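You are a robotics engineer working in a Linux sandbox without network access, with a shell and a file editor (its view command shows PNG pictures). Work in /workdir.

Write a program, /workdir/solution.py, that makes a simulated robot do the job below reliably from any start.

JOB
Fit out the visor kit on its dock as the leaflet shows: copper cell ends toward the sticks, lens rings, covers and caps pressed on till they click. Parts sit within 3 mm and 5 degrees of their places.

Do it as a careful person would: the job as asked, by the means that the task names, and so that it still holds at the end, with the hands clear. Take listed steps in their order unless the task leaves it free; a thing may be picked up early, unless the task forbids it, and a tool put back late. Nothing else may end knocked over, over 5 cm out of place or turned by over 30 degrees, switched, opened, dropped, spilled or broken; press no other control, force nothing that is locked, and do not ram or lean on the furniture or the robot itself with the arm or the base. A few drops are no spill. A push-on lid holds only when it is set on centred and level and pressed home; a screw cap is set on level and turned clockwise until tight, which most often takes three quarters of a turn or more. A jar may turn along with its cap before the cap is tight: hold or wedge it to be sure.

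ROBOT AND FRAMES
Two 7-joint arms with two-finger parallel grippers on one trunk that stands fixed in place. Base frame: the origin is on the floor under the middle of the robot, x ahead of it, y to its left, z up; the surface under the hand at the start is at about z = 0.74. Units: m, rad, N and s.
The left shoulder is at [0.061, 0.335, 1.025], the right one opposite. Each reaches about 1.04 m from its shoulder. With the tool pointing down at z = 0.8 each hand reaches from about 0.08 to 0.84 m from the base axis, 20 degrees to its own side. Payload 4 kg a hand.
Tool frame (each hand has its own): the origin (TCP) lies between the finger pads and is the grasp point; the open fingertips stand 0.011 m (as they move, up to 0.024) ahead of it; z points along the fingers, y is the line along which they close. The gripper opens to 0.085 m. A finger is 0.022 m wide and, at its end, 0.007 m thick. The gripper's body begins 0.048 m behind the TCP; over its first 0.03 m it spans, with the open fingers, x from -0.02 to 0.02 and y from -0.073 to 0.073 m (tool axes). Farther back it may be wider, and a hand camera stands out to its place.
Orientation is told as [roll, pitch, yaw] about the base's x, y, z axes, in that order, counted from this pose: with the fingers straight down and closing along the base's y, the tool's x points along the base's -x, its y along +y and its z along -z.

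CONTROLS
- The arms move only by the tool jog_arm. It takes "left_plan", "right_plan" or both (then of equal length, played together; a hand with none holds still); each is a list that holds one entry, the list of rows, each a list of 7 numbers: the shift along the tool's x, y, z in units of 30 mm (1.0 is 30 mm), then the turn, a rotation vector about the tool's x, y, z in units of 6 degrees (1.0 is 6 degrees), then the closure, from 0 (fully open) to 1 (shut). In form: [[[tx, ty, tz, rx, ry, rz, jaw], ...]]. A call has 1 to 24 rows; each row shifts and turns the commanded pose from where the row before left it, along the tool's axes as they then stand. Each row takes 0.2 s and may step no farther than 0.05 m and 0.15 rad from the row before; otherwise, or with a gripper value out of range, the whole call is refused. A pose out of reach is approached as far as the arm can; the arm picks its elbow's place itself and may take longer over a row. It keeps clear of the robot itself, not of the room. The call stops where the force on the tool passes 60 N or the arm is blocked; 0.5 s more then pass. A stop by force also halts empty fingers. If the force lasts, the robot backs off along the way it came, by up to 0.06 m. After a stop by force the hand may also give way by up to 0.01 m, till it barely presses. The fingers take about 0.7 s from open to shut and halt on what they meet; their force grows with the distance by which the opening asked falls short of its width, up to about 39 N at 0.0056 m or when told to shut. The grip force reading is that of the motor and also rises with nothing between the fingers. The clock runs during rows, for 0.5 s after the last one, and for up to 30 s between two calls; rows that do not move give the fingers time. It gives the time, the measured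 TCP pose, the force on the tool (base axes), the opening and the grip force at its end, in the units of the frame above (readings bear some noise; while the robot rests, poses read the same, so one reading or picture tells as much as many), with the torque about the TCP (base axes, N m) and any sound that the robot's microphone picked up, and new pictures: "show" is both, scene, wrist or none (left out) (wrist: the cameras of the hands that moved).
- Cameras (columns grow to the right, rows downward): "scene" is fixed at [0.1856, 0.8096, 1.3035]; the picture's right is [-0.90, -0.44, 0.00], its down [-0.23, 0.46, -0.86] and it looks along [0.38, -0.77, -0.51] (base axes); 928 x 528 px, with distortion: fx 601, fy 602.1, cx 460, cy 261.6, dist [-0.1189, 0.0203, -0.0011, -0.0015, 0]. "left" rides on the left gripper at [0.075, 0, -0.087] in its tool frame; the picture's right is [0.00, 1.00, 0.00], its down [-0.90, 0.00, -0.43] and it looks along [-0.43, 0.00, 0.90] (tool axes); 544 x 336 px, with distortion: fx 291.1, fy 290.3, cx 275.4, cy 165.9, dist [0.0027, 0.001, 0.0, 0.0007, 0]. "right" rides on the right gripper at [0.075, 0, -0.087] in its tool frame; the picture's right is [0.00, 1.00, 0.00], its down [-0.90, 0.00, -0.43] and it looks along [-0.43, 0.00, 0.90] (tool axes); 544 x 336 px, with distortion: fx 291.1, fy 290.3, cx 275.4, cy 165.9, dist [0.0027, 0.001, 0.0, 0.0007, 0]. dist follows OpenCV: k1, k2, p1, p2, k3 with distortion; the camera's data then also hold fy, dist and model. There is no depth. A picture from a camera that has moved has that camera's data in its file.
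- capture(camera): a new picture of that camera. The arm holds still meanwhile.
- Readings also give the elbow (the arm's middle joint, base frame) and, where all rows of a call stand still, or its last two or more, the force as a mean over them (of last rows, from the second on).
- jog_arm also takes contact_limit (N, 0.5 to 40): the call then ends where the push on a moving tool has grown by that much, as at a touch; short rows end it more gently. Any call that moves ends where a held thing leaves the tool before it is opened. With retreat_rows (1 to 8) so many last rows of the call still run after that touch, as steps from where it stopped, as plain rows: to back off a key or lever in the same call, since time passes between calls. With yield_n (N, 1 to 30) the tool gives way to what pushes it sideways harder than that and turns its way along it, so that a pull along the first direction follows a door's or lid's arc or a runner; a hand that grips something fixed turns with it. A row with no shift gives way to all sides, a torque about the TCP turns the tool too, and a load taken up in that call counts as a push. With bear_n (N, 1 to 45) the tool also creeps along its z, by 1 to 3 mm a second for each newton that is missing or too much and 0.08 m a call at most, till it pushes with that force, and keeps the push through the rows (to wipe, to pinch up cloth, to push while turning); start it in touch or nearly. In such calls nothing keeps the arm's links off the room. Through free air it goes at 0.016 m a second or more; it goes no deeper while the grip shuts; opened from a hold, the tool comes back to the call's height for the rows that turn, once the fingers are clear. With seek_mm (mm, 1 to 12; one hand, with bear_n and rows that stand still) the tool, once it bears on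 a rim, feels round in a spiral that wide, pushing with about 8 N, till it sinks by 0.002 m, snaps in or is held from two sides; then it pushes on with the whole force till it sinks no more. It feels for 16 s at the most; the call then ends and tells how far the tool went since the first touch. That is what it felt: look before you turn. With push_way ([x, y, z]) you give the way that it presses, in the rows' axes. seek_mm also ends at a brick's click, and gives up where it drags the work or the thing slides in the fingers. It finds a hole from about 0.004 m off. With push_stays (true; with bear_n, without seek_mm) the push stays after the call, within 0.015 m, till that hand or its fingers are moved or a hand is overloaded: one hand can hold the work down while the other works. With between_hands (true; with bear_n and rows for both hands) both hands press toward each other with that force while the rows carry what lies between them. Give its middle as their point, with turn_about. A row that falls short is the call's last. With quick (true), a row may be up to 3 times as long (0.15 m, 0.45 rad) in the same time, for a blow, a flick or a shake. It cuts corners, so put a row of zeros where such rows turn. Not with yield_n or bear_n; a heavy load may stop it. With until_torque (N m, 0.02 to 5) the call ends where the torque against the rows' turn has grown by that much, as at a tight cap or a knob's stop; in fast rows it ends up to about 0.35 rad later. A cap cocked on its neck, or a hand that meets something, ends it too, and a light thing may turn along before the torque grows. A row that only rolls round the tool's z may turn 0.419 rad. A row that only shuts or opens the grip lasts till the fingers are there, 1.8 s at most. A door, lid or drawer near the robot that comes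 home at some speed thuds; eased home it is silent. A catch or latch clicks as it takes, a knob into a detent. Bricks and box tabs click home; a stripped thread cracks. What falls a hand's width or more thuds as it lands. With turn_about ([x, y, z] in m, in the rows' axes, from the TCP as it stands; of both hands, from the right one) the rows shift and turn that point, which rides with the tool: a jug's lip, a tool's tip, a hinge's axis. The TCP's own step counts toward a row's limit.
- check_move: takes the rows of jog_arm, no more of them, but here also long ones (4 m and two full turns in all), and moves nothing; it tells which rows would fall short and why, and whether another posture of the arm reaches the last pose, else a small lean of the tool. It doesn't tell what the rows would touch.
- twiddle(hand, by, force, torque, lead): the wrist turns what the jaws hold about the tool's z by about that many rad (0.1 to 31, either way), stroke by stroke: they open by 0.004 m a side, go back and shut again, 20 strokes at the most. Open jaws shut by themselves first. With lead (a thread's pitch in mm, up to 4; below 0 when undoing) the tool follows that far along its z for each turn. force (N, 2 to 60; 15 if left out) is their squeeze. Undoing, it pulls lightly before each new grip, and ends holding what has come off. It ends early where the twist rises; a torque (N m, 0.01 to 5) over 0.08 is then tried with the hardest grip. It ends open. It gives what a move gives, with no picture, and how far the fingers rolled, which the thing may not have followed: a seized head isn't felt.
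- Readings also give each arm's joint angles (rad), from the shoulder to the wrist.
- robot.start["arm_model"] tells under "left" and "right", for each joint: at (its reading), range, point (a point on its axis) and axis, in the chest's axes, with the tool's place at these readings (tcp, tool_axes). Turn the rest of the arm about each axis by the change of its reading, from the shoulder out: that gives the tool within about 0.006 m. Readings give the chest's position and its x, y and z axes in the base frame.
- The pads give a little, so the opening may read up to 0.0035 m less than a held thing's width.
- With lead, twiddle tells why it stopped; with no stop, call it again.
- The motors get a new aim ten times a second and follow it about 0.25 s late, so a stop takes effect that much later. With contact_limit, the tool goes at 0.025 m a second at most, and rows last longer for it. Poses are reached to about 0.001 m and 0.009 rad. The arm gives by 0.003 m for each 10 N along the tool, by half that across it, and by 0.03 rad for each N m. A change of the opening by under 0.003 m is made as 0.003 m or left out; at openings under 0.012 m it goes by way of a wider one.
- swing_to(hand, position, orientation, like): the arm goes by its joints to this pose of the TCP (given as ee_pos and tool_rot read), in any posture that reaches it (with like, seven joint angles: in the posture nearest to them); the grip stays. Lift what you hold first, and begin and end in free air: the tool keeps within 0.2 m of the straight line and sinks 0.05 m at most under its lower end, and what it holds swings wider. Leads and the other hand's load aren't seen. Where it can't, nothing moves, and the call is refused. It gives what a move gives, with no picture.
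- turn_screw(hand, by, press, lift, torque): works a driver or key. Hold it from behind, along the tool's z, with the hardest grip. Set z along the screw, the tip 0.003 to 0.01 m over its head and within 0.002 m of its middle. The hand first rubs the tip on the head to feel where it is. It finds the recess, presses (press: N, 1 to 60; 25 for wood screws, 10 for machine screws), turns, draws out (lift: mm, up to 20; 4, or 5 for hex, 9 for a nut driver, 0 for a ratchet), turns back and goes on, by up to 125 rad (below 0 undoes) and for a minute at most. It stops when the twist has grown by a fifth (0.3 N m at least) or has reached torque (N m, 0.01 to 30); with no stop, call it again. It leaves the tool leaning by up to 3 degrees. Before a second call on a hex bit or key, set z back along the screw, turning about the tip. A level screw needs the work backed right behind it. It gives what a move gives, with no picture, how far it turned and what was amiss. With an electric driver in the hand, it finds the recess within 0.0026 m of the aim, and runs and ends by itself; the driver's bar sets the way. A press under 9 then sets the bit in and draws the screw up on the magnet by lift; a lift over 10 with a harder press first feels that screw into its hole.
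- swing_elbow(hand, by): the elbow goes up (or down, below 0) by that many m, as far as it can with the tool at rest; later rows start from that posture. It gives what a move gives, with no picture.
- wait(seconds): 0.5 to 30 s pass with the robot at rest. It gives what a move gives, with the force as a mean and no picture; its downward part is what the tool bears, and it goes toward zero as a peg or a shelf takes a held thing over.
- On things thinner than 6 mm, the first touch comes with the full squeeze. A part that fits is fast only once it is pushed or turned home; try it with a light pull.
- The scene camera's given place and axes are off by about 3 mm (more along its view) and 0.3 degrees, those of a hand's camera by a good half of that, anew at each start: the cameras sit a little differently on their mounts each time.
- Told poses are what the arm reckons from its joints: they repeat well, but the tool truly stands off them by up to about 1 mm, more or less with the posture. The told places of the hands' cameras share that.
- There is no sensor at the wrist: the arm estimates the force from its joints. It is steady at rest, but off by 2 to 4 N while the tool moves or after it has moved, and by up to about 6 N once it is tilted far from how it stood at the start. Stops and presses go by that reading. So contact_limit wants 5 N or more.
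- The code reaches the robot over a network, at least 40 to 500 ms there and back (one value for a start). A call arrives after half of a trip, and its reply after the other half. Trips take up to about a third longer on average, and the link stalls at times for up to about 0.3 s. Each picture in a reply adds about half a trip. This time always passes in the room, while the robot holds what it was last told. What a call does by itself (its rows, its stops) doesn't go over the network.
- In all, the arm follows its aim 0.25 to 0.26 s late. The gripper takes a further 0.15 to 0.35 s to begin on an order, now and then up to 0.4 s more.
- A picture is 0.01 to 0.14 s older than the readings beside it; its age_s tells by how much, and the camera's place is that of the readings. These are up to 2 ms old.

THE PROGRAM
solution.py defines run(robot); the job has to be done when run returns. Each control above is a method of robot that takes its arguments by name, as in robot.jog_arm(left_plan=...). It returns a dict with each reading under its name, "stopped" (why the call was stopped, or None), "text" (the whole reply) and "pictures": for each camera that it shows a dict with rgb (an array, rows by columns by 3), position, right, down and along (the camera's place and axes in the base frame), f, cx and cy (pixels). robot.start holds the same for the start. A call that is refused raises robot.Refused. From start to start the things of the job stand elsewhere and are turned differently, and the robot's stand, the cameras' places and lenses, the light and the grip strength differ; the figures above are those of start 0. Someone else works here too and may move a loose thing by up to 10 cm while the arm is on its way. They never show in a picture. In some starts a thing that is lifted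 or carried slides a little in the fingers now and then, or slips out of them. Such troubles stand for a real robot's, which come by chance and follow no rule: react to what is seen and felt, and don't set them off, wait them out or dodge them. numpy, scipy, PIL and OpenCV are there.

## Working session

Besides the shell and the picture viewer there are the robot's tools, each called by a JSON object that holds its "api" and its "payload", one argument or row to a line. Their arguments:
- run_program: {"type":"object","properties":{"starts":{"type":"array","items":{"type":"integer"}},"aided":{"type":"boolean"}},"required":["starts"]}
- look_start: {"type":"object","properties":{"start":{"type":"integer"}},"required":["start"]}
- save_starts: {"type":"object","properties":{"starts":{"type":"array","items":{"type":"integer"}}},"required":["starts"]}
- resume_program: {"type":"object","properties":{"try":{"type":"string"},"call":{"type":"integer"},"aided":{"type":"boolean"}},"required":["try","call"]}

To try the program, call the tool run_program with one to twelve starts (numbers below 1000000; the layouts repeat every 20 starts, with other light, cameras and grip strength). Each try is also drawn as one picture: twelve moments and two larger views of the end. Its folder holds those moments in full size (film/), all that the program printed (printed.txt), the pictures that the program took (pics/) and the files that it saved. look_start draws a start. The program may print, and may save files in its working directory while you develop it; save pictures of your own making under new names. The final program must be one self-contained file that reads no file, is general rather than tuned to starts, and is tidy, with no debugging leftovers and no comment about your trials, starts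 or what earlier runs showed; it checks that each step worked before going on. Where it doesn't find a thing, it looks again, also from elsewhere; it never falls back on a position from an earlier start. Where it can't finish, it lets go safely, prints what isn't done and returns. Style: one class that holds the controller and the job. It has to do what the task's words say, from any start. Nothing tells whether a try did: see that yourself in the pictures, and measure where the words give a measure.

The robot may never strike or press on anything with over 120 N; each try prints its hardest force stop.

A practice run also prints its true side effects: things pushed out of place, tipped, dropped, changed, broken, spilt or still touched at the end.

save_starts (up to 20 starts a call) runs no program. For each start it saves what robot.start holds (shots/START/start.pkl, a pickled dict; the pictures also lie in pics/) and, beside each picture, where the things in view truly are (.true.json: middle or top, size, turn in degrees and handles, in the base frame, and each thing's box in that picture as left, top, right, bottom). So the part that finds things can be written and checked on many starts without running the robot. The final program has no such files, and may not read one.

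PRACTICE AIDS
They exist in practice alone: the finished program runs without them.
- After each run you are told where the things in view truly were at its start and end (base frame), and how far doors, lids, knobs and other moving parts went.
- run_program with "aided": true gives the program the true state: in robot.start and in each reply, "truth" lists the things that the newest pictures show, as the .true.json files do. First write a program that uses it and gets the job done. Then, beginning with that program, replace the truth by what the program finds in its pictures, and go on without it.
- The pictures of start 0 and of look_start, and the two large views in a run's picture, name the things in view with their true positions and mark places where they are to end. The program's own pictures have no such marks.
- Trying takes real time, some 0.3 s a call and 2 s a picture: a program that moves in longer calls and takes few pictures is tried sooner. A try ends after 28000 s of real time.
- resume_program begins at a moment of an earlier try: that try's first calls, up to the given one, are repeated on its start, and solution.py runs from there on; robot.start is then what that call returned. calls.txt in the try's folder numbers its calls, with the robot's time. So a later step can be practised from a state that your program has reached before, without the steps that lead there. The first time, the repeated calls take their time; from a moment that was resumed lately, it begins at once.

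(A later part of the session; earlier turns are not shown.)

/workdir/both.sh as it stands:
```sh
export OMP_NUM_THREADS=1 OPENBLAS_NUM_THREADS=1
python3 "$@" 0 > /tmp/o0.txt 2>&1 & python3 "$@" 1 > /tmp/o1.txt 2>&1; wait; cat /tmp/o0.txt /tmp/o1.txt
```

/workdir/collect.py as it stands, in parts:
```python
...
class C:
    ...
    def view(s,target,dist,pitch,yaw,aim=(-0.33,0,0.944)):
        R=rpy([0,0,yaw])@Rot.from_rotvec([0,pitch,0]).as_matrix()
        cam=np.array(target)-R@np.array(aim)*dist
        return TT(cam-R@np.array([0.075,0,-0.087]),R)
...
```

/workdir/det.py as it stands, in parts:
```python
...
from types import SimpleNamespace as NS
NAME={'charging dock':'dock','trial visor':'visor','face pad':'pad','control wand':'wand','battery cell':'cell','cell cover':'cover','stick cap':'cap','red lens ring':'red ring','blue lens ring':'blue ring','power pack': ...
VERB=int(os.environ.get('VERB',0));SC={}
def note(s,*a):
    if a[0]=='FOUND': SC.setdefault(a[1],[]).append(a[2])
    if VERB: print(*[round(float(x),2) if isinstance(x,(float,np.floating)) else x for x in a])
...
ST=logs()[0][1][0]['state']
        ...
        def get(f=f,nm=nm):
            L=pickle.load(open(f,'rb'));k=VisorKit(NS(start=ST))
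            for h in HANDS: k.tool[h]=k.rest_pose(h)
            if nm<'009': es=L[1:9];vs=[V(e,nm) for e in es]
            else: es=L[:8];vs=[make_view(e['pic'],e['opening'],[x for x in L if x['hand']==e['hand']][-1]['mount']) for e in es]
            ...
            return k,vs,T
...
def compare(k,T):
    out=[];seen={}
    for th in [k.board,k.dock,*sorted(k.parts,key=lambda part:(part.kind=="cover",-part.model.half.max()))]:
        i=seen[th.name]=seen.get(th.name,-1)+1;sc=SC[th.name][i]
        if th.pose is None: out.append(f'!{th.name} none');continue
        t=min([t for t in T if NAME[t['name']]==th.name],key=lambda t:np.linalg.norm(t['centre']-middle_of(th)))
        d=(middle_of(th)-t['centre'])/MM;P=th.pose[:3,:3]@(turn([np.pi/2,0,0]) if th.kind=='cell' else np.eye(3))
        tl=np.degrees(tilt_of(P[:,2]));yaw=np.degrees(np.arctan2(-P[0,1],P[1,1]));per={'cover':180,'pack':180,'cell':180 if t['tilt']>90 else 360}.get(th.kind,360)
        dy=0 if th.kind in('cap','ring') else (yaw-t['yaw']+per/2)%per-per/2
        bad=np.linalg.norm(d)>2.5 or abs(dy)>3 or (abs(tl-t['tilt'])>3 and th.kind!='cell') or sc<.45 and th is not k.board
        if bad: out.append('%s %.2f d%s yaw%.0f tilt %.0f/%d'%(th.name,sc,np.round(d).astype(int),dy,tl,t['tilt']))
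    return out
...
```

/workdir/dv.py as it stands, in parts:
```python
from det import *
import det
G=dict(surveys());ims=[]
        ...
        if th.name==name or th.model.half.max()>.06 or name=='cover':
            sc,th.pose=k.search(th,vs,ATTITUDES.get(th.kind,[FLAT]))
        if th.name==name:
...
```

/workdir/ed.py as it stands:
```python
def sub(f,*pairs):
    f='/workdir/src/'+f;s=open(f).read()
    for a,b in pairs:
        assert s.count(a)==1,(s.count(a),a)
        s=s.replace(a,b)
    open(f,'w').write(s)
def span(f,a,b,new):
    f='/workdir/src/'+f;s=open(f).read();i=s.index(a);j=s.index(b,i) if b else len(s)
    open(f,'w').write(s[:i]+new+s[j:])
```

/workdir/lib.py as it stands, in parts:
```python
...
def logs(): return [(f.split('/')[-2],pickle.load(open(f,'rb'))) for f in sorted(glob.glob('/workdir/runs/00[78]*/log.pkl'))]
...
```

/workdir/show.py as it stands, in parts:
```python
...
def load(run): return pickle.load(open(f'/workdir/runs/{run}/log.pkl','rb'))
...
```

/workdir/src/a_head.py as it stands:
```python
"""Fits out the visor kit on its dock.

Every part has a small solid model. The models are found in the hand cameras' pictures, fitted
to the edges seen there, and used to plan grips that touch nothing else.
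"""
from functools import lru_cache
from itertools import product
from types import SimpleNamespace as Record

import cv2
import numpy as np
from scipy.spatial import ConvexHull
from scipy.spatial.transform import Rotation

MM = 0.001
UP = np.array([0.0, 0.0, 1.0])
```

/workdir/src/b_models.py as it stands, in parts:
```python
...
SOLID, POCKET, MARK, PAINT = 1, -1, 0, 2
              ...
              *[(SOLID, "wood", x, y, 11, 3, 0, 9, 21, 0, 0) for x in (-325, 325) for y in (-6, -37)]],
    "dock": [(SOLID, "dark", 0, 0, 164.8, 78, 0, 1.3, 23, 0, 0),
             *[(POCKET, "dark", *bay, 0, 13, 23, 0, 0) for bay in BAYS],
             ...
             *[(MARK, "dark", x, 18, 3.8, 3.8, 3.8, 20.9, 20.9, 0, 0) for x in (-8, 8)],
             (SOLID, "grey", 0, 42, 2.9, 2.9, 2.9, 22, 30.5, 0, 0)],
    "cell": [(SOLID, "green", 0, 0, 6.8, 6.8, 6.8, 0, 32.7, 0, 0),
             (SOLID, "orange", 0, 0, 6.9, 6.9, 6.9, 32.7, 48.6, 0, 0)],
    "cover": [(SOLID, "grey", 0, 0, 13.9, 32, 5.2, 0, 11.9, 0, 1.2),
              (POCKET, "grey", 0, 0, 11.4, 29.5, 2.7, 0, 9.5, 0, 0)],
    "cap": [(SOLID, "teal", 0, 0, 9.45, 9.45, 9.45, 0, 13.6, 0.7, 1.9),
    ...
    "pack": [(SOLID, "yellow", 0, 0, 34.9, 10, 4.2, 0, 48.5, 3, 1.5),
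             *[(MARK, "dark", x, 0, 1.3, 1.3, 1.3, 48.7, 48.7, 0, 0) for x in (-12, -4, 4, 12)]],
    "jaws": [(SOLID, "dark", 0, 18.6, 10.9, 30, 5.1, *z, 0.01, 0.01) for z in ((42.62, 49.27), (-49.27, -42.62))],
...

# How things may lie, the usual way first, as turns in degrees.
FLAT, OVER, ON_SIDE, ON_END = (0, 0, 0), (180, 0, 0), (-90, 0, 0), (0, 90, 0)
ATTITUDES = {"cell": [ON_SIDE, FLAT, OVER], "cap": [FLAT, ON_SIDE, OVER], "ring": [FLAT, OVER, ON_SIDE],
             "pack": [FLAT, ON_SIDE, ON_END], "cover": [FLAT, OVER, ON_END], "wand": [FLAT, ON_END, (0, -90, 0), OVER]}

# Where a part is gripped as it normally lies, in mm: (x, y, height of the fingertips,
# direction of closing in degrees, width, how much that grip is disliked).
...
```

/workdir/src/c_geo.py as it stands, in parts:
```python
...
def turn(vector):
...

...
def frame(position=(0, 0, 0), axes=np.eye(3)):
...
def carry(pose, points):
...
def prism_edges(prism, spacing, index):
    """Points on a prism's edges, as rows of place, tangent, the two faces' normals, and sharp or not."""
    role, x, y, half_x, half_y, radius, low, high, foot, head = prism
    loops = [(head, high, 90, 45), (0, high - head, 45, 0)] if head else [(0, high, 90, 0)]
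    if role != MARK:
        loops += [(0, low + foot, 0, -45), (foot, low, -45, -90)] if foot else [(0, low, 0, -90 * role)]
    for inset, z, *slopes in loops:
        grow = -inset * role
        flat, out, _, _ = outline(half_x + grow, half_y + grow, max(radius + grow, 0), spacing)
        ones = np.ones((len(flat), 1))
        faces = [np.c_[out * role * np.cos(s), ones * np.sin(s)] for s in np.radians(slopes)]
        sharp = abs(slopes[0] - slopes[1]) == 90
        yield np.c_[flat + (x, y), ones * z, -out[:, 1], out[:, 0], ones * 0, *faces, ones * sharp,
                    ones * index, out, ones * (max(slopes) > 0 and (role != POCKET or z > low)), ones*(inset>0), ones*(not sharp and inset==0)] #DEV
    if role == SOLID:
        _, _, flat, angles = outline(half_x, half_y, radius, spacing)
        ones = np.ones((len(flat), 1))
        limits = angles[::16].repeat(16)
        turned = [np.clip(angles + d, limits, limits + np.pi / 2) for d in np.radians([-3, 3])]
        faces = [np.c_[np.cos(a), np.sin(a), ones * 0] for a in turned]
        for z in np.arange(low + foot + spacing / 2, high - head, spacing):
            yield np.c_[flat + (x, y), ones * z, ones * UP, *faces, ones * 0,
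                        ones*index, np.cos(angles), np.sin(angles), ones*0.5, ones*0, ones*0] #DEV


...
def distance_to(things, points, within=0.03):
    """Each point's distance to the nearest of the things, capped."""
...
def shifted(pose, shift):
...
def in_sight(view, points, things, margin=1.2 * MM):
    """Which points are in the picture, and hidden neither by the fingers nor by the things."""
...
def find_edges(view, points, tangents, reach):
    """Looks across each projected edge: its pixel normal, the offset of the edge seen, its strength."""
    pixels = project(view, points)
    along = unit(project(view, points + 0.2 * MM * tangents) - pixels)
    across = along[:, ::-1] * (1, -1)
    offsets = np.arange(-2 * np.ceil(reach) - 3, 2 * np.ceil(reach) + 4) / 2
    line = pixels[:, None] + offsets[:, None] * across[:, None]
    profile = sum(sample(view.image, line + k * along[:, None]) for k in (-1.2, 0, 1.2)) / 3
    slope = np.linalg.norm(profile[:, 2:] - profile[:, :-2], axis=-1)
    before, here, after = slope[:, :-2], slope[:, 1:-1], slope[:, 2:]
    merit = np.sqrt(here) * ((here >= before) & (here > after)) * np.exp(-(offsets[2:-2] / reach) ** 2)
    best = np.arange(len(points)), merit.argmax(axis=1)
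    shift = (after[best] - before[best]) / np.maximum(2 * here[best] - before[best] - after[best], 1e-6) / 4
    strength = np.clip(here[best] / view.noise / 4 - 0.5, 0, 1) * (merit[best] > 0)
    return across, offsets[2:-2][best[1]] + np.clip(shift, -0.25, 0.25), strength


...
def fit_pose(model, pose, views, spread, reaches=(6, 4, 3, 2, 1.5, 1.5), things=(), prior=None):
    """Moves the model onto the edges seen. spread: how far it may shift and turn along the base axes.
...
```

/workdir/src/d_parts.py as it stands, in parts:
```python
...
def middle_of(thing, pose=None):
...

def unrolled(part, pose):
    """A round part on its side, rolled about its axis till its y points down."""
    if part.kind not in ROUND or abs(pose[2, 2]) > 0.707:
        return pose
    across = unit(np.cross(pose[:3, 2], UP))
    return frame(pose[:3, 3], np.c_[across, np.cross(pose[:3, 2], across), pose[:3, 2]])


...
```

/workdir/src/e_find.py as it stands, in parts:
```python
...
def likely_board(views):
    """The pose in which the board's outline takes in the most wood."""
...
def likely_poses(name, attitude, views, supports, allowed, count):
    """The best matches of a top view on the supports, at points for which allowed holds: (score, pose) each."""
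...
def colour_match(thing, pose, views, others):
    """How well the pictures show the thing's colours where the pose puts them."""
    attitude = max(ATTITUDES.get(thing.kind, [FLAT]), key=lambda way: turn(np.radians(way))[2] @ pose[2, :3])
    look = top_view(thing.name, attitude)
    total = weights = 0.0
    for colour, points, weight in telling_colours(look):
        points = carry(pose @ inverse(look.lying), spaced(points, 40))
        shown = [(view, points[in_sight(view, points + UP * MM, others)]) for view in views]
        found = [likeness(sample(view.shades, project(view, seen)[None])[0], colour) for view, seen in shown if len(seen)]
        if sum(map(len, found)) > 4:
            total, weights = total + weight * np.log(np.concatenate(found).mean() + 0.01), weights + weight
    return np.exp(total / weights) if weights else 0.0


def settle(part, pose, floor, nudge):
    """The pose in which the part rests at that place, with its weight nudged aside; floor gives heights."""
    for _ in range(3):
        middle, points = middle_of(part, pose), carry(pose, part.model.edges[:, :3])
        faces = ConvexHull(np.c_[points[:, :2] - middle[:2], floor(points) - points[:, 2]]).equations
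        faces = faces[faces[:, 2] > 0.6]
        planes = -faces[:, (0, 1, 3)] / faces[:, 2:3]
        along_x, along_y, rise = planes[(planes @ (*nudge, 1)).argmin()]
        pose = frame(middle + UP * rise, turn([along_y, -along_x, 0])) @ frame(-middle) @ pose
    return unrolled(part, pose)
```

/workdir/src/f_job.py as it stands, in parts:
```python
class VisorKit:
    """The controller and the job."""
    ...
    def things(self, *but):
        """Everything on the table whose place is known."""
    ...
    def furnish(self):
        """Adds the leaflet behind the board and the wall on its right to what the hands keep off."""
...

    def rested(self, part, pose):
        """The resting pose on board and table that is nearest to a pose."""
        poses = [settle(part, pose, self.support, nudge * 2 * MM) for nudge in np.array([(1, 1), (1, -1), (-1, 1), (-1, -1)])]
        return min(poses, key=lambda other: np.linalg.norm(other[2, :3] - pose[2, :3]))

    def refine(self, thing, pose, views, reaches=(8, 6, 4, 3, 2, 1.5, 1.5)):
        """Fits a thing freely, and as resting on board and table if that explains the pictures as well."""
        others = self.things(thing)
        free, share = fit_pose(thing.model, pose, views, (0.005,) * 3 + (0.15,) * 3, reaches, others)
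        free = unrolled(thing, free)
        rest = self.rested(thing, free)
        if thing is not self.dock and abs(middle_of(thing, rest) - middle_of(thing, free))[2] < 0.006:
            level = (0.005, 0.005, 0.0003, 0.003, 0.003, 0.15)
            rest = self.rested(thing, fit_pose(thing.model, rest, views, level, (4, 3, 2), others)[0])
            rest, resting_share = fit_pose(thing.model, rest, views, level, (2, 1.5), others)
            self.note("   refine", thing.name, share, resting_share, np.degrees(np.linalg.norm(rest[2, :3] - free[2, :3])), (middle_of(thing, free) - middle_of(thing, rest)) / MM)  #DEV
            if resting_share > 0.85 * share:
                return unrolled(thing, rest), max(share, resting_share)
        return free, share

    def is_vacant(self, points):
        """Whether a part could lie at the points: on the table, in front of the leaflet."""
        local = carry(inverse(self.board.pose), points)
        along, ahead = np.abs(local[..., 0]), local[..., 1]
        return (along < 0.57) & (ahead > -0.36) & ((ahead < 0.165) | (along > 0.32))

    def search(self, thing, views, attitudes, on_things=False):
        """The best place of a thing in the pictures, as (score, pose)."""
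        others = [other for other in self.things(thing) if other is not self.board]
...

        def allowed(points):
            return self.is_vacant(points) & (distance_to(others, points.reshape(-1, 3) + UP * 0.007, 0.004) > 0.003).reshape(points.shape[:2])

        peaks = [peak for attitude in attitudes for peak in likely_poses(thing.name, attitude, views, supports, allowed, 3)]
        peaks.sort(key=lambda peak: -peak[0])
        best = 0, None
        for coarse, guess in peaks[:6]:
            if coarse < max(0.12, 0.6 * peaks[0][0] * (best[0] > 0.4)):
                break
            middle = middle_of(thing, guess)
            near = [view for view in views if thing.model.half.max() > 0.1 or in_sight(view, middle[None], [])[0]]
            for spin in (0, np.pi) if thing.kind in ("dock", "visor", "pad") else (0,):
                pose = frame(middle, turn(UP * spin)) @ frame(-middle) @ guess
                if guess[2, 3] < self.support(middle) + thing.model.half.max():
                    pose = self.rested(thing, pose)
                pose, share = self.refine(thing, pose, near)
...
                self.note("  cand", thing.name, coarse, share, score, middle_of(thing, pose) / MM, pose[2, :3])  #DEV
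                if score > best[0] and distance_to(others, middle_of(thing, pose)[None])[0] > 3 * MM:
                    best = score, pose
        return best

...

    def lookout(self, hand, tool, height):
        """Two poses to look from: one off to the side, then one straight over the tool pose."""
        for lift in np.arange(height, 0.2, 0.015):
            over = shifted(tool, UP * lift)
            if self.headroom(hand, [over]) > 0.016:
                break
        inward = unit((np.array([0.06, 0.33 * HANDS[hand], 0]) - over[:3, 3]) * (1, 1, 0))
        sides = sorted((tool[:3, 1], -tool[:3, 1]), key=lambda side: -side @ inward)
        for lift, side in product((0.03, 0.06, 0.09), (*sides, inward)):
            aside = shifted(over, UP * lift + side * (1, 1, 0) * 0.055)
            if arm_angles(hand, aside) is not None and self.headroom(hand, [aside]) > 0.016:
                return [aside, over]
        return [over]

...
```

View /workdir/v/a.png

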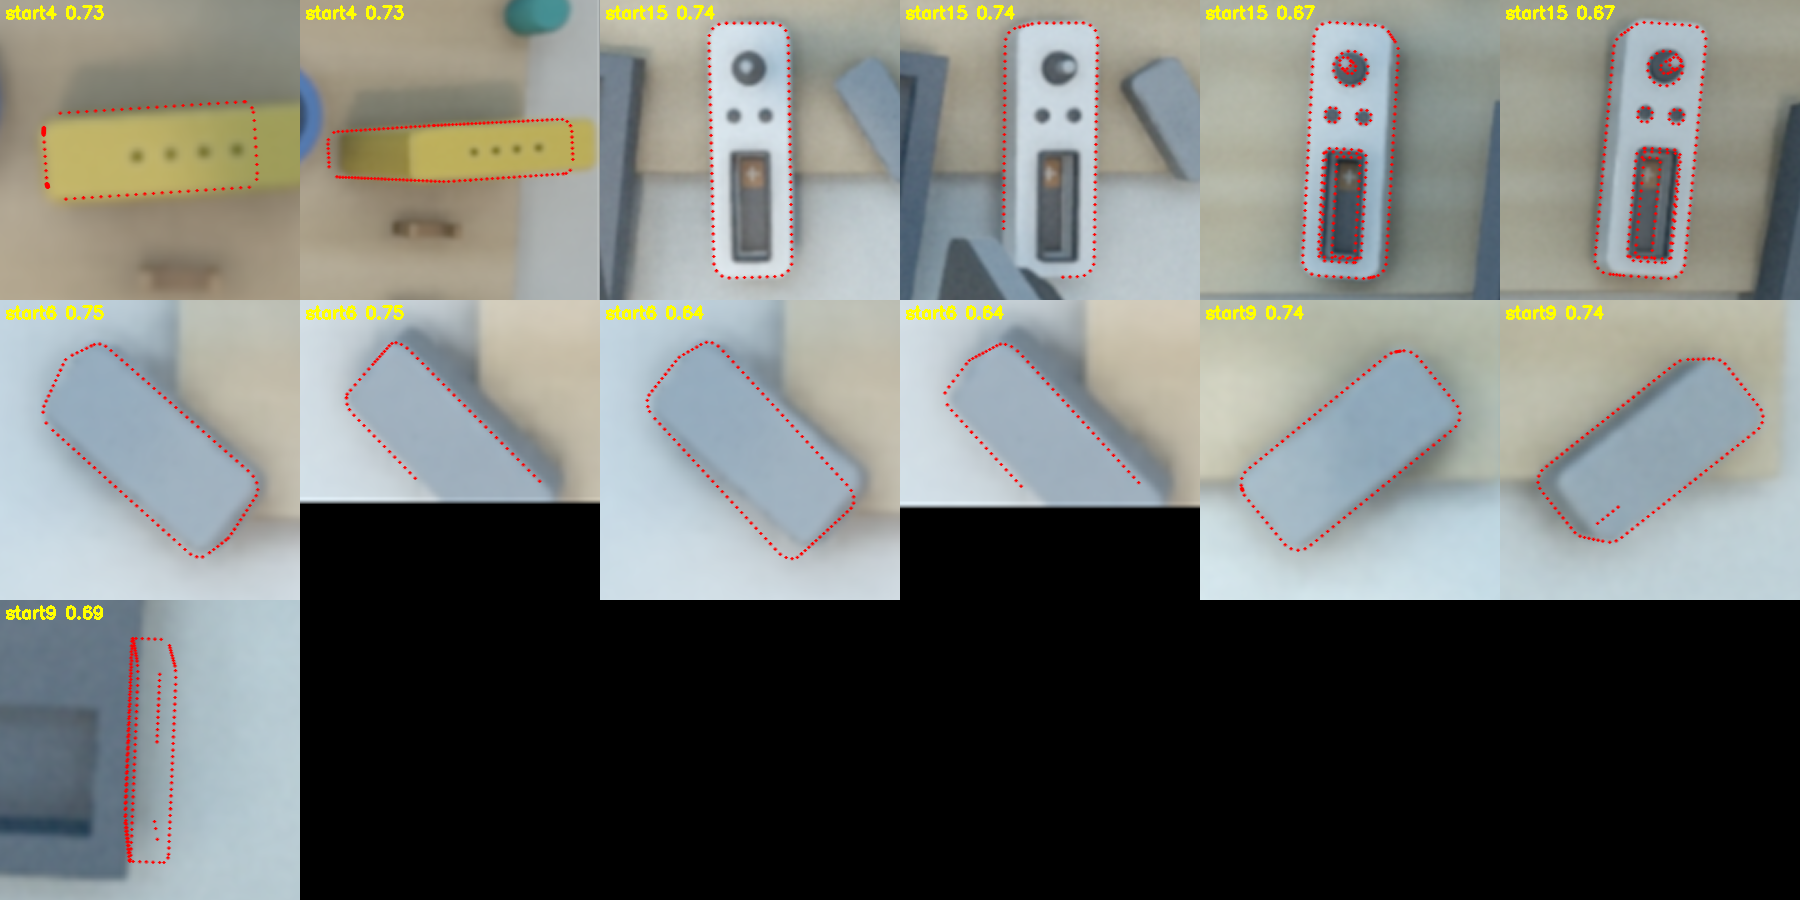

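```bash
cd /workdir && python3 - <<'E'
from ed import *
sub('b_models.py',('(MARK, "dark", x, 0, 1.3','(MARK, "dot", x, 0, 1.3'),('(SOLID, "grey", 0, 42','(SOLID, "steel", 0, 42'))
span('b_models.py','# How things may lie','# Where a part is gripped','''# How things may lie, as turns in degrees: the ways to expect, and those left by a fall.
FLAT, OVER, ON_SIDE, ON_END = (0, 0, 0), (180, 0, 0), (-90, 0, 0), (0, 90, 0)
USUAL = {"cell": [ON_SIDE], "cap": [FLAT, ON_SIDE, OVER], "pack": [FLAT, ON_SIDE, ON_END]}
FALLEN = {"cell": [FLAT, OVER], "ring": [OVER, ON_SIDE], "cover": [OVER, ON_END], "pad": [OVER],
          "wand": [ON_END, (0, -90, 0), OVER]}

''')
sub('e_find.py',('max(ATTITUDES.get(thing.kind, [FLAT]), key','max((FLAT, OVER, ON_SIDE, ON_END, (90, 0, 0), (0, -90, 0)), key'),
('''    attitude = max(''','''    pose = unrolled(thing, pose)
    attitude = max('''))
sub('c_geo.py',('sharp = abs(slopes[0] - slopes[1]) == 90','sharp = abs(slopes[0] - slopes[1]) == 90 or SHARP and min(slopes) >= 0 and head < 2.1 * MM'),
('here[best] / view.noise / 4 - 0.5','here[best] / (4 * view.noise + KB * profile.mean(axis=(1, 2))) - 0.5'))
sub('a_head.py',('MM = 0.001','import os;SHARP=int(os.environ.get("SHARP",0));KB=float(os.environ.get("KB",0.03)) #DEV\nMM = 0.001'))
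span('f_job.py','    def refine(','    def is_vacant','''    def refine(self, thing, pose, views, reach):
        """Fits a thing as resting on board and table, or freely if that explains the pictures far better."""
        others = self.things(thing)
        reaches = np.geomspace(reach, 1.5, 6)
        loose, level = (0.005,) * 3 + (0.1,) * 3, (0.005, 0.005, 0.0003, 0.003, 0.003, 0.15)
        free, free_share = fit_pose(thing.model, pose, views, loose, reaches, others)
        if thing is self.dock or abs(middle_of(thing, self.rested(thing, pose)) - middle_of(thing, pose))[2] > 0.008:
            return unrolled(thing, free), free_share
        for stage in np.split(reaches, 3):
            pose, share = fit_pose(thing.model, self.rested(thing, pose), views, level, stage, others)
        if free_share > share + 0.05:
            again = fit_pose(thing.model, self.rested(thing, free), views, level, reaches[3:], others)
            pose, share = max((pose, share), again, key=lambda fit: fit[1])
        self.note("   refine", thing.name, free_share, share, np.degrees(np.linalg.norm(pose[2, :3] - free[2, :3])), (middle_of(thing, free) - middle_of(thing, pose)) / MM)  #DEV
        return (unrolled(thing, free), free_share - 0.1) if free_share > share + 0.15 else (unrolled(thing, pose), share)

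''')
span('f_job.py','    def search(','    def lookout','''    def judge(self, thing, guess, views):
        """Fits a thing from a guess; returns how well the result explains the pictures, and the pose."""
        middle, others = middle_of(thing, guess), self.things(thing)
        near = [view for view in views if in_sight(view, carry(guess, thing.model.edges[::9, :3]), []).mean() > 0.2]
        if not near:
            return 0, guess
        pixel = min(np.linalg.norm(view.pose[:3, 3] - middle) / view.focal[0] for view in near)
        pose, share = self.refine(thing, guess, near, np.clip(4 * MM / pixel, 4, 9))
        score = share * colour_match(thing, pose, near, others) ** 0.7
        if distance_to([other for other in others if other.name == thing.name], middle_of(thing, pose)[None])[0] < 6 * MM:
            score = 0
        self.note("  cand", thing.name, share, score, middle_of(thing, pose) / MM, pose[2, :3])  #DEV
        return score, pose

    def search(self, thing, views, attitudes, on_things=False):
        """The best place of a thing in the pictures, as (score, pose)."""
        others = [other for other in self.things(thing) if other is not self.board]
        supports = [self.board, *(others if on_things else [])]

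        def allowed(points):
            room = distance_to(others, points.reshape(-1, 3) + UP * 0.007, 0.004).reshape(points.shape[:2])
            return self.is_vacant(points) & (room > 0.003)

        peaks = [peak for attitude in attitudes for peak in likely_poses(thing.name, attitude, views, supports, allowed, 4)]
        peaks.sort(key=lambda peak: -peak[0])
        best = 0, None
        for coarse, guess in peaks[:7]:
            if coarse < max(0.15, 0.7 * peaks[0][0] * (best[0] > 0.5)):
                break
            self.note(" peak", coarse)  #DEV
            for spin in (0, np.pi) if thing.kind in ("dock", "visor", "pad") else (0,):
                best = max(best, self.judge(thing, spun(thing, guess, UP * spin), views), key=lambda fit: fit[0])
        for _ in range(2):
            score, pose = best
            for shift in np.array([(1, 0, 0), (-1, 0, 0), (0, 1, 0), (0, -1, 0)]) if 0.2 < score < 0.65 else ():
                step = np.clip(thing.model.half.max() / 15, 3 * MM, 8 * MM)
                best = max(best, self.judge(thing, shifted(pose, shift * step), views), key=lambda fit: fit[0])
            if best[0] < score + 0.05:
                break
        return best

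    def find_all(self, views):
        share, pose = likely_board(views)
        self.board.pose, edges = fit_pose(self.board.model, pose, views, (0.005, 0.005, 0.0002, 1e-4, 1e-4, 0.02))
        self.note("FOUND", "board", share, edges, (self.board.pose - pose)[:3, 3] / MM)  #DEV
        for thing in [self.dock, *sorted(self.parts, key=lambda part: (part.kind == "cover", -part.model.half.max()))]:
            score, thing.pose = self.search(thing, views, USUAL.get(thing.kind, [FLAT]))
            self.note("FOUND", thing.name, score)  #DEV
        self.furnish()

''')
sub('d_parts.py',('def unrolled(','''def spun(thing, pose, vector):
    """A pose turned about the thing's middle."""
    middle = middle_of(thing, pose)
    return frame(middle, turn(vector)) @ frame(-middle) @ pose


def unrolled('''))
sub('e_find.py',('pose = frame(middle + UP * rise, turn([along_y, -along_x, 0])) @ frame(-middle) @ pose','pose = shifted(spun(part, pose, [along_y, -along_x, 0]), UP * rise)'))
s=open('dv.py').read().replace('ATTITUDES','USUAL');open('dv.py','w').write(s)
E
cat > close.py <<'E'
# close-up benchmark: free fit and refine from a perturbed true pose, on flat-lying parts
from det import *
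import collections
P=pickle.load(open('poses.pkl','rb'));R=collections.defaultdict(list);rng=np.random.default_rng(0)
for nm,L in logs():
    k=VisorKit(NS(start=ST));free=[k.board,k.dock,*k.parts]
    for n,p in P[nm]: [t for t in free if t.name==n and t.pose is None][0].pose=p
    for i in range(9,len(L)-1,2):
        es=L[i:i+2];vs=[V(e,nm) for e in es];tcp=vs[0].tool[:3,3]
        for t in es[1]['truth']:
            if NAME.get(t['name']) in(None,'board','dock') or t['tilt']>0 and t['name']!='battery cell' or np.linalg.norm((t['centre']-tcp)[:2])>.07: continue
            th=min([x for x in k.parts if x.name==NAME[t['name']]],key=lambda x:np.linalg.norm(middle_of(x)-t['centre']))
            if np.linalg.norm(middle_of(th)-t['centre'])>.005 or abs(th.pose[2,2] if th.kind=='cell' else 0)>.03: continue
            if not any(np.linalg.norm(np.subtract(u['centre'],t['centre']))<.001 for u in es[0]['truth']): continue
            g=k.rested(th,th.pose);z=middle_of(th,g)[2];g2=spun(th,shifted(g,rng.normal(0,.001,3)),rng.normal(0,.02,3))
            f,sh=fit_pose(th.model,g2,vs,(.005,)*3+(.1,)*3,np.geomspace(7,1.5,6),k.things(th));f=unrolled(th,f)
            sc,p=k.judge(th,g2,vs)
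            R[th.kind].append((np.degrees(np.linalg.norm(f[2,:3]-g[2,:3])),(middle_of(th,f)[2]-z)/MM,np.linalg.norm((middle_of(th,f)-t['centre'])[:2])/MM,sh,np.linalg.norm((middle_of(th,p)-t['centre'])[:2])/MM,np.degrees(np.linalg.norm(p[2,:3]-g[2,:3])),sc))
for kd,a in sorted(R.items()):
    a=np.array(a);print('%-6s %2d free tilt %.1f/%.1f z %.2f±%.2f xy %.2f share %.2f/%.2f | judge xy %.2f/%.1f tilt %.1f score %.2f/%.2f'%(kd,len(a),np.median(a[:,0]),a[:,0].max(),a[:,1].mean(),a[:,1].std(),np.median(a[:,2]),np.median(a[:,3]),a[:,3].min(),np.median(a[:,4]),a[:,4].max(),a[:,5].max(),np.median(a[:,6]),a[:,6].min()))
E
export OMP_NUM_THREADS=1 OPENBLAS_NUM_THREADS=1
(SHARP=0 KB=0 python3 close.py; SHARP=0 KB=0.03 python3 close.py) > /tmp/a & (SHARP=1 KB=0 python3 close.py;SHARP=1 KB=0.03 python3 close.py) > /tmp/b; wait; cat /tmp/a /tmp/b
```

```text
cap    17 free tilt 1.3/5.7 z 0.10±0.85 xy 0.82 share 0.99/0.89 | judge xy 0.87/1.7 tilt 0.0 score 0.88/0.78
cell   27 free tilt 0.4/1.3 z 0.14±1.87 xy 1.09 share 0.91/0.79 | judge xy 1.09/2.2 tilt 1.0 score 0.77/0.15
cover  17 free tilt 2.8/6.2 z -1.10±1.38 xy 1.30 share 0.84/0.65 | judge xy 1.08/2.2 tilt 4.3 score 0.72/0.45
pack   15 free tilt 0.2/0.5 z 0.54±0.43 xy 0.75 share 0.95/0.84 | judge xy 0.66/1.4 tilt 0.1 score 0.92/0.76
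pad     1 free tilt 0.3/0.3 z 0.12±0.00 xy 0.24 share 0.76/0.76 | judge xy 0.25/0.2 tilt 0.0 score 0.59/0.59
ring   18 free tilt 0.4/8.2 z -0.04±0.87 xy 0.72 share 0.78/0.53 | judge xy 0.74/1.7 tilt 0.1 score 0.64/0.41
visor   3 free tilt 0.2/0.3 z -0.13±0.57 xy 1.20 share 0.81/0.80 | judge xy 1.14/1.6 tilt 0.1 score 0.74/0.64
wand   19 free tilt 0.5/1.1 z -0.49±0.52 xy 0.82 share 0.83/0.69 | judge xy 0.69/1.8 tilt 0.2 score 0.65/0.52
cap    17 free tilt 1.3/5.7 z 0.10±0.85 xy 0.82 share 0.99/0.89 | judge xy 0.87/1.7 tilt 0.0 score 0.88/0.78
cell   27 free tilt 0.3/1.2 z 0.14±1.87 xy 1.08 share 0.89/0.79 | judge xy 1.10/2.2 tilt 1.3 score 0.76/0.15
cover  17 free tilt 2.7/6.4 z -1.14±1.41 xy 1.29 share 0.83/0.60 | judge xy 1.06/2.2 tilt 4.3 score 0.67/0.47
pack   15 free tilt 0.3/0.5 z 0.54±0.44 xy 0.81 share 0.93/0.83 | judge xy 0.66/1.4 tilt 0.1 score 0.91/0.73
pad     1 free tilt 0.3/0.3 z 0.12±0.00 xy 0.25 share 0.76/0.76 | judge xy 0.25/0.3 tilt 0.0 score 0.59/0.59
ring   18 free tilt 0.4/7.4 z -0.05±0.87 xy 0.71 share 0.76/0.53 | judge xy 0.74/1.7 tilt 0.1 score 0.63/0.41
visor   3 free tilt 0.2/0.3 z -0.13±0.56 xy 1.20 share 0.80/0.79 | judge xy 1.14/1.6 tilt 0.1 score 0.73/0.63
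wand   19 free tilt 0.5/1.5 z -0.49±0.53 xy 0.82 share 0.82/0.68 | judge xy 0.70/1.8 tilt 0.2 score 0.64/0.52
cap    17 free tilt 2.7/6.0 z 0.40±1.30 xy 0.75 share 0.73/0.64 | judge xy 0.92/1.7 tilt 0.0 score 0.65/0.57
cell   27 free tilt 0.4/1.3 z 0.14±1.87 xy 1.09 share 0.91/0.79 | judge xy 1.09/2.2 tilt 1.0 score 0.77/0.15
cover  17 free tilt 1.7/10.8 z -0.05±0.97 xy 0.96 share 0.72/0.61 | judge xy 0.93/2.2 tilt 0.1 score 0.66/0.48
pack   15 free tilt 0.2/0.3 z 0.66±0.49 xy 0.78 share 0.83/0.79 | judge xy 0.70/1.4 tilt 0.1 score 0.82/0.69
pad     1 free tilt 0.3/0.3 z 0.12±0.00 xy 0.24 share 0.76/0.76 | judge xy 0.25/0.2 tilt 0.0 score 0.59/0.59
ring   18 free tilt 0.5/3.7 z 0.12±0.85 xy 0.75 share 0.71/0.60 | judge xy 0.77/1.8 tilt 0.1 score 0.60/0.38
visor   3 free tilt 0.2/0.3 z -0.13±0.57 xy 1.20 share 0.81/0.80 | judge xy 1.14/1.6 tilt 0.1 score 0.74/0.64
wand   19 free tilt 0.5/1.9 z -0.30±0.50 xy 0.80 share 0.79/0.65 | judge xy 0.71/1.8 tilt 0.2 score 0.61/0.50
cap    17 free tilt 2.4/6.0 z 0.39±1.25 xy 0.73 share 0.72/0.64 | judge xy 0.92/1.7 tilt 0.0 score 0.65/0.57
cell   27 free tilt 0.3/1.2 z 0.14±1.87 xy 1.08 share 0.89/0.79 | judge xy 1.10/2.2 tilt 1.3 score 0.76/0.15
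cover  17 free tilt 1.7/11.0 z -0.07±0.99 xy 0.97 share 0.70/0.60 | judge xy 0.93/2.3 tilt 0.1 score 0.63/0.48
pack   15 free tilt 0.2/0.4 z 0.67±0.49 xy 0.79 share 0.79/0.74 | judge xy 0.71/1.4 tilt 0.1 score 0.77/0.63
pad     1 free tilt 0.3/0.3 z 0.12±0.00 xy 0.25 share 0.76/0.76 | judge xy 0.25/0.3 tilt 0.0 score 0.59/0.59
ring   18 free tilt 0.6/4.0 z 0.12±0.84 xy 0.75 share 0.71/0.58 | judge xy 0.76/1.8 tilt 0.1 score 0.59/0.37
visor   3 free tilt 0.2/0.3 z -0.13±0.56 xy 1.20 share 0.80/0.79 | judge xy 1.14/1.6 tilt 0.1 score 0.73/0.63
wand   19 free tilt 0.5/1.8 z -0.30±0.50 xy 0.79 share 0.79/0.64 | judge xy 0.70/1.8 tilt 0.2 score 0.60/0.50
```

```bash
cd /workdir && python3 - <<'E'
from ed import *
sub('c_geo.py',(' or SHARP and min(slopes) >= 0 and head < 2.1 * MM',''),('KB * profile','0.03 * profile'))
sub('a_head.py',('import os;SHARP=int(os.environ.get("SHARP",0));KB=float(os.environ.get("KB",0.03)) #DEV\n',''))
sub('b_models.py',('13.9, 32, 5.2, 0, 11.9, 0, 1.2)','13.8, 31.9, 5.2, 0, 11.2, 0, 0)'))
E
OMP_NUM_THREADS=1 python3 close.py | grep cover; time bash both.sh det.py
```

```text
cover  17 free tilt 2.4/23.1 z 0.14±2.06 xy 1.11 share 0.51/0.34 | judge xy 0.78/2.4 tilt 0.1 score 0.48/0.32
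007_start16 20 cover 0.44 d[0 1 0] yaw1 tilt 0/0
008_start0 17 cover 0.42 d[-1  1  0] yaw-1 tilt 0/0
008_start10 19 red ring 0.85 d[3 0 0] yaw0 tilt 0/0; cap 0.87 d[ 3 -1  0] yaw0 tilt 0/0; cap 0.57 d[ 0  0 -2] yaw0 tilt 180/90; cover 0.69 d[ 2  0 -1] yaw-0 tilt 21/21; cover 0.44 d[ 1  1 -1] yaw1 tilt 21/20
008_start15 18 
008_start19 23 visor 0.43 d[ 3 -1  0] yaw-2 tilt 0/0
008_start3 24 board 0.43 d[-3 -1  0] yaw-0 tilt 0/0; visor 0.56 d[ 3 -1 -1] yaw-0 tilt 0/0; red ring 0.63 d[ 3  0 -1] yaw0 tilt 18/22; cap 0.70 d[ 2 -1 -1] yaw0 tilt 1/0; cover 0.46 d[ 2  0 -1] yaw1 tilt 0/0; cover 0.28 d[ 292 -189   -5] yaw78 tilt 21/0
008_start6 20 
012_start12 26 dock 0.44 d[ 1  1 -1] yaw1 tilt 5/2; cover 0.60 d[ 2  2 -1] yaw2 tilt 13/14
012_start14 16 dock 0.79 d[3 0 0] yaw0 tilt 3/3; cell 0.69 d[3 0 0] yaw-0 tilt 0/0
012_start17 19 cover 0.51 d[ 2 -1  0] yaw-0 tilt 0/0
012_start7 15 
007_start5 31 visor 0.44 d[1 1 0] yaw-1 tilt 0/0; wand 0.40 d[ 2 -1  0] yaw0 tilt 0/0; pack 0.69 d[0 0 0] yaw-89 tilt 90/90; cap 0.43 d[-1  1  0] yaw0 tilt 0/0; cover 0.40 d[-1  0  0] yaw-0 tilt 0/0; cover 0.43 d[-1  0  0] yaw-0 tilt 0/0
008_start1 22 board 0.45 d[-5  0  1] yaw-1 tilt 0/0; cover 0.44 d[ 1 -1  0] yaw2 tilt 16/15
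008_start12 24 visor 0.37 d[1 0 0] yaw-179 tilt 0/0; cover 0.64 d[ 2  2 -1] yaw2 tilt 13/14
008_start18 20 blue ring 0.61 d[ 1  0 -3] yaw0 tilt 1/0; cap 0.74 d[ 0 -1 -2] yaw0 tilt 0/90; cover 0.44 d[ 0 -1 -1] yaw-1 tilt 21/23
008_start2 22 cell 0.65 d[  0  -3 -14] yaw-1 tilt 10/16
008_start4 26 pad 0.43 d[ 1 -2  0] yaw-0 tilt 0/0; cap 0.85 d[1 3 0] yaw0 tilt 1/0
008_start8 21 pack 0.93 d[-1  0  0] yaw59 tilt 90/90; cover 0.44 d[0 1 0] yaw-0 tilt 0/0; cover 0.41 d[2 0 0] yaw-0 tilt 0/0
012_start13 19 
012_start15 17 cell 0.46 d[ 1  2 -5] yaw-1 tilt 0/19
012_start2 20 board 0.60 d[0 3 0] yaw0 tilt 0/0; dock 0.39 d[-3 -1 -6] yaw-1 tilt 2/2
012_start9 16 
real	4m1.275s
user	7m21.470s
sys	0m2.060s
```

```bash
cd /workdir && python3 - <<'E'
from ed import *
sub('b_models.py',('13.8, 31.9, 5.2, 0, 11.2, 0, 0),','13.9, 32, 5.2, 0, 11.9, 0, 1.2),\n              (MARK, "grey", 0, 0, 12.9, 31, 4.2, 11.7, 11.7, 0, 0),'),
('164.8, 78, 0, 1.3, 23, 0, 0)','164.8, 78, 0, 0, 23, 1.3, 0)'))
span('f_job.py','    def rested(','    def is_vacant','''    def resting_poses(self, thing, pose):
        """The ways in which a thing could rest at that place on board and table, the nearest first."""
        poses = []
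        for nudge in np.array([(1, 1), (1, -1), (-1, 1), (-1, -1)]) * max(thing.model.half.max() / 12, 2 * MM):
            rest = settle(thing, pose, self.support, nudge)
            if all(np.linalg.norm((rest - other)[2, :3]) > 0.02 for other in poses):
                poses.append(rest)
        return sorted(poses, key=lambda rest: np.linalg.norm((rest - pose)[2, :3]))

    def refine(self, thing, guess, views, reach):
        """Fits a thing as resting on board and table, or freely if that explains the pictures far better."""
        others, reaches = self.things(thing), np.geomspace(reach, 1.5, 6)

        def fit_resting(pose):
            for stage in np.split(reaches, 3):
                pose, share = fit_pose(thing.model, self.resting_poses(thing, pose)[0], views, LEVEL, stage, others)
            return pose, share

        free, free_share = fit_pose(thing.model, guess, views, LOOSE, reaches, others)
        starts = self.resting_poses(thing, guess) + self.resting_poses(thing, free)[:1]
        pose, share = max(map(fit_resting, starts), key=lambda fit: fit[1])
        raised = middle_of(thing, free)[2] - middle_of(thing, starts[-1])[2]
        self.note("   refine", thing.name, free_share, share, np.degrees(np.linalg.norm(pose[2, :3] - free[2, :3])), (middle_of(thing, free) - middle_of(thing, pose)) / MM)  #DEV
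        if raised > -1.5 * MM and free_share > share + 0.15:
            pose, share = free, free_share - 0.1
        return unrolled(thing, pose), share

''')
span('f_job.py','        for _ in range(2):\n            score, pose = best','    def find_all','''        return self.polish(thing, best, views)

    def polish(self, thing, best, views):
        """Tries a match turned end for end and, if it is a middling one, shifted a little."""
        score, pose = best
        if score > 0.15 and thing.kind in ("dock", "visor", "pad"):
            best = max(best, self.judge(thing, spun(thing, pose, pose[:3, 2] * np.pi), views), key=lambda fit: fit[0])
        score, pose = best
        step = np.clip(thing.model.half.max() / 20, 3 * MM, 8 * MM)
        for shift in np.array([(1, 0, 0), (-1, 0, 0), (0, 1, 0), (0, -1, 0)]) if 0.15 < score < 0.55 else ():
            best = max(best, self.judge(thing, shifted(pose, shift * step), views), key=lambda fit: fit[0])
        return self.polish(thing, best, views) if best[0] > score + 0.05 else best

''')
sub('f_job.py',('''            for spin in (0, np.pi) if thing.kind in ("dock", "visor", "pad") else (0,):
                best = max(best, self.judge(thing, spun(thing, guess, UP * spin), views), key=lambda fit: fit[0])
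''','''            best = max(best, self.judge(thing, guess, views), key=lambda fit: fit[0])
'''))
sub('b_models.py',('# How things may lie','''# How far a fit may shift (m) and turn (rad) a thing along the base's axes.
LOOSE = (0.005, 0.005, 0.005, 0.1, 0.1, 0.1)
LEVEL = (0.005, 0.005, 0.0003, 0.003, 0.003, 0.15)

# How things may lie'''))
s=open('close.py').read().replace('k.rested(th,th.pose)','k.resting_poses(th,th.pose)[0]');open('close.py','w').write(s)
s=open('det.py').read().replace('sc<.45','sc<.4').replace('norm(d)>2.5','norm(d)>3.3');open('det.py','w').write(s)
E
OMP_NUM_THREADS=1 python3 close.py | grep cover; time bash both.sh det.py
```

```text
cover  17 free tilt 5.8/7.5 z -0.20±1.06 xy 1.03 share 0.73/0.67 | judge xy 0.93/3.3 tilt 6.5 score 0.59/0.50
007_start16 21 cover 0.64 d[0 0 0] yaw1 tilt 7/0
008_start0 18 
008_start10 25 cap 0.58 d[0 0 1] yaw0 tilt 35/90; cover 0.55 d[1 1 0] yaw2 tilt 16/20
008_start15 23 cell 0.22 d[  1 -14  10] yaw178 tilt 1/19
008_start19 24 
008_start3 30 red ring 0.62 d[ 3  0 -1] yaw0 tilt 18/22; cap 0.43 d[ 2 -1  3] yaw0 tilt 37/0; cover 0.39 d[ 294 -200   -9] yaw77 tilt 0/0
008_start6 22 
012_start12 25 
012_start14 23 
012_start17 20 
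012_start7 25 dock 0.20 d[114  18   2] yaw180 tilt 0/1
007_start5 39 pack 0.69 d[0 0 0] yaw-89 tilt 90/90
008_start1 26 board 0.45 d[-5  0  1] yaw-1 tilt 0/0
008_start12 22 
008_start18 26 cap 0.75 d[ 0 -1 -2] yaw0 tilt 0/90; cover 0.59 d[ 0 -1  0] yaw-1 tilt 29/23
008_start2 25 cell 0.16 d[ -1 -14  -6] yaw179 tilt 0/16
008_start4 25 
008_start8 20 pack 0.93 d[-1  0  0] yaw59 tilt 90/90
012_start13 28 
012_start15 25 cell 0.21 d[  1 -14   9] yaw178 tilt 1/19
012_start2 24 
012_start9 19 
real	4m40.999s
user	8m41.159s
sys	0m2.626s
```

```bash
cd /workdir
OMP_NUM_THREADS=1 python3 dv.py 2_7:dock 8_2:cell 8_15:cell 8_3:cover | grep -v refine | cut -c1-110
```

```text
== 012_start7 dock [([0.5, -0.004, 0.759], 1)]
 peak 0.8
  cand dock 0.19 0.17 [497.19  -6.42 760.13] [ 0. -0.  1.]
 peak 0.49
  cand dock 0.28 0.2 [614.12  14.05 760.87] [-0.01  0.    1.  ]
 peak 0.39
  cand dock 0.14 0.08 [699.18 104.49 760.35] [0. 0. 1.]
 peak 0.38
  cand dock 0.16 0.1 [735.2  -21.33 760.38] [ 0. -0.  1.]
  cand dock 0.31 0.2 [614.16  13.92 760.75] [ 0.01 -0.    1.  ]
  cand dock 0.24 0.17 [623.99  15.67 760.88] [-0.  0.  1.]
  cand dock 0.27 0.19 [605.83  12.83 760.86] [-0.01  0.01  1.  ]
  cand dock 0.26 0.18 [613.96  14.79 760.47] [-0.  0.  1.]
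  cand dock 0.18 0.13 [615.08   6.1  760.48] [-0.  0.  1.]
-> 0.19956236018121173
== 008_start2 cell [([0.465, 0.162, 0.747], 4), ([0.724, -0.343, 0.753], 16)]
 peak 0.75
  cand cell 0.29 0.13 [ 726.13 -342.92  752.29] [ 0.   -0.97  0.23]
 peak 0.7
  cand cell 0.8 0.62 [464.63 162.35 747.44] [ 0. -1.  0.]
-> 0.6162002957884257
 peak 0.75
  cand cell 0.29 0.13 [ 726.13 -342.92  752.29] [ 0.   -0.97  0.23]
 peak 0.35
  cand cell 0.59 0.16 [ 723.18 -357.43  747.15] [ 0. -1.  0.]
 peak 0.26
  cand cell 0.22 0.06 [707.21 -81.19 756.46] [-0. -1.  0.]
 peak 0.26
  cand cell 0.24 0.06 [688.29 -56.15 756.43] [ 0. -1.  0.]
  cand cell 0.58 0.16 [ 723.21 -357.29  747.15] [ 0. -1.  0.]
  cand cell 0.59 0.16 [ 723.22 -357.28  747.15] [ 0. -1.  0.]
  cand cell 0.58 0.16 [ 723.22 -357.23  747.16] [ 0. -1.  0.]
  cand cell 0.58 0.16 [ 723.22 -357.24  747.16] [ 0. -1.  0.]
-> 0.15942141336075574
== 008_start15 cell [([0.699, 0.347, 0.755], 19), ([0.622, -0.421, 0.747], 112)]
 peak 0.75
  cand cell 0.85 0.64 [ 622.3  -420.89  746.87] [-0. -1.  0.]
 peak 0.67
  cand cell 0.38 0.17 [702.74 348.42 753.74] [-0.   -0.95 -0.3 ]
-> 0.6426935048424692
 peak 0.67
  cand cell 0.38 0.17 [702.74 348.42 753.74] [-0.   -0.95 -0.3 ]
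 peak 0.44
  cand cell 0.52 0.19 [699.04 332.9  756.01] [ 0.   -1.    0.01]
 peak 0.28
  cand cell 0.36 0 [ 624.6  -414.38  747.91] [-0. -1.  0.]
 peak 0.25
  cand cell 0.19 0.04 [ 682.62 -149.01  755.73] [ 0. -1.  0.]
  cand cell 0.36 0.13 [699.42 332.69 755.81] [ 0.   -1.    0.01]
  cand cell 0.52 0.19 [699.03 332.91 756.01] [ 0.   -1.    0.01]
  cand cell 0.64 0.22 [699.69 333.07 764.79] [ 0.   -1.   -0.02]
  cand cell 0.52 0.19 [699.04 332.88 756.01] [ 0.   -1.    0.01]
-> 0.21514082766200604
== 008_start3 cover [([0.508, 0.262, 0.755], 0), ([0.496, -0.406, 0.751], 18)]
 peak 0.75
  cand cover 0.73 0.69 [510.46 262.21 754.21] [ 0. -0.  1.]
 peak 0.61
  cand cover 0.43 0.36 [802.29 101.58 745.78] [-0.  0.  1.]
 peak 0.59
  cand cover 0.42 0.35 [802.22  79.75 745.77] [-0.  0.  1.]
 peak 0.59
  cand cover 0.37 0.31 [802.11 131.82 745.79] [0. 0. 1.]
-> 0.6892745751820383
 peak 0.61
  cand cover 0.43 0.36 [802.29 101.58 745.78] [-0.  0.  1.]
 peak 0.59
  cand cover 0.42 0.35 [802.22  79.75 745.77] [-0.  0.  1.]
 peak 0.59
  cand cover 0.37 0.31 [802.11 131.82 745.79] [0. 0. 1.]
 peak 0.57
  cand cover 0.46 0.39 [802.17  61.8  745.79] [0. 0. 1.]
  cand cover 0.47 0.39 [806.71  62.84 745.77] [-0.  0.  1.]
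  cand cover 0.46 0.39 [802.16  62.02 745.79] [0. 0. 1.]
  cand cover 0.45 0.38 [802.17  66.24 745.79] [0. 0. 1.]
  cand cover 0.46 0.39 [802.17  61.84 745.79] [0. 0. 1.]
-> 0.3911024655564406
```

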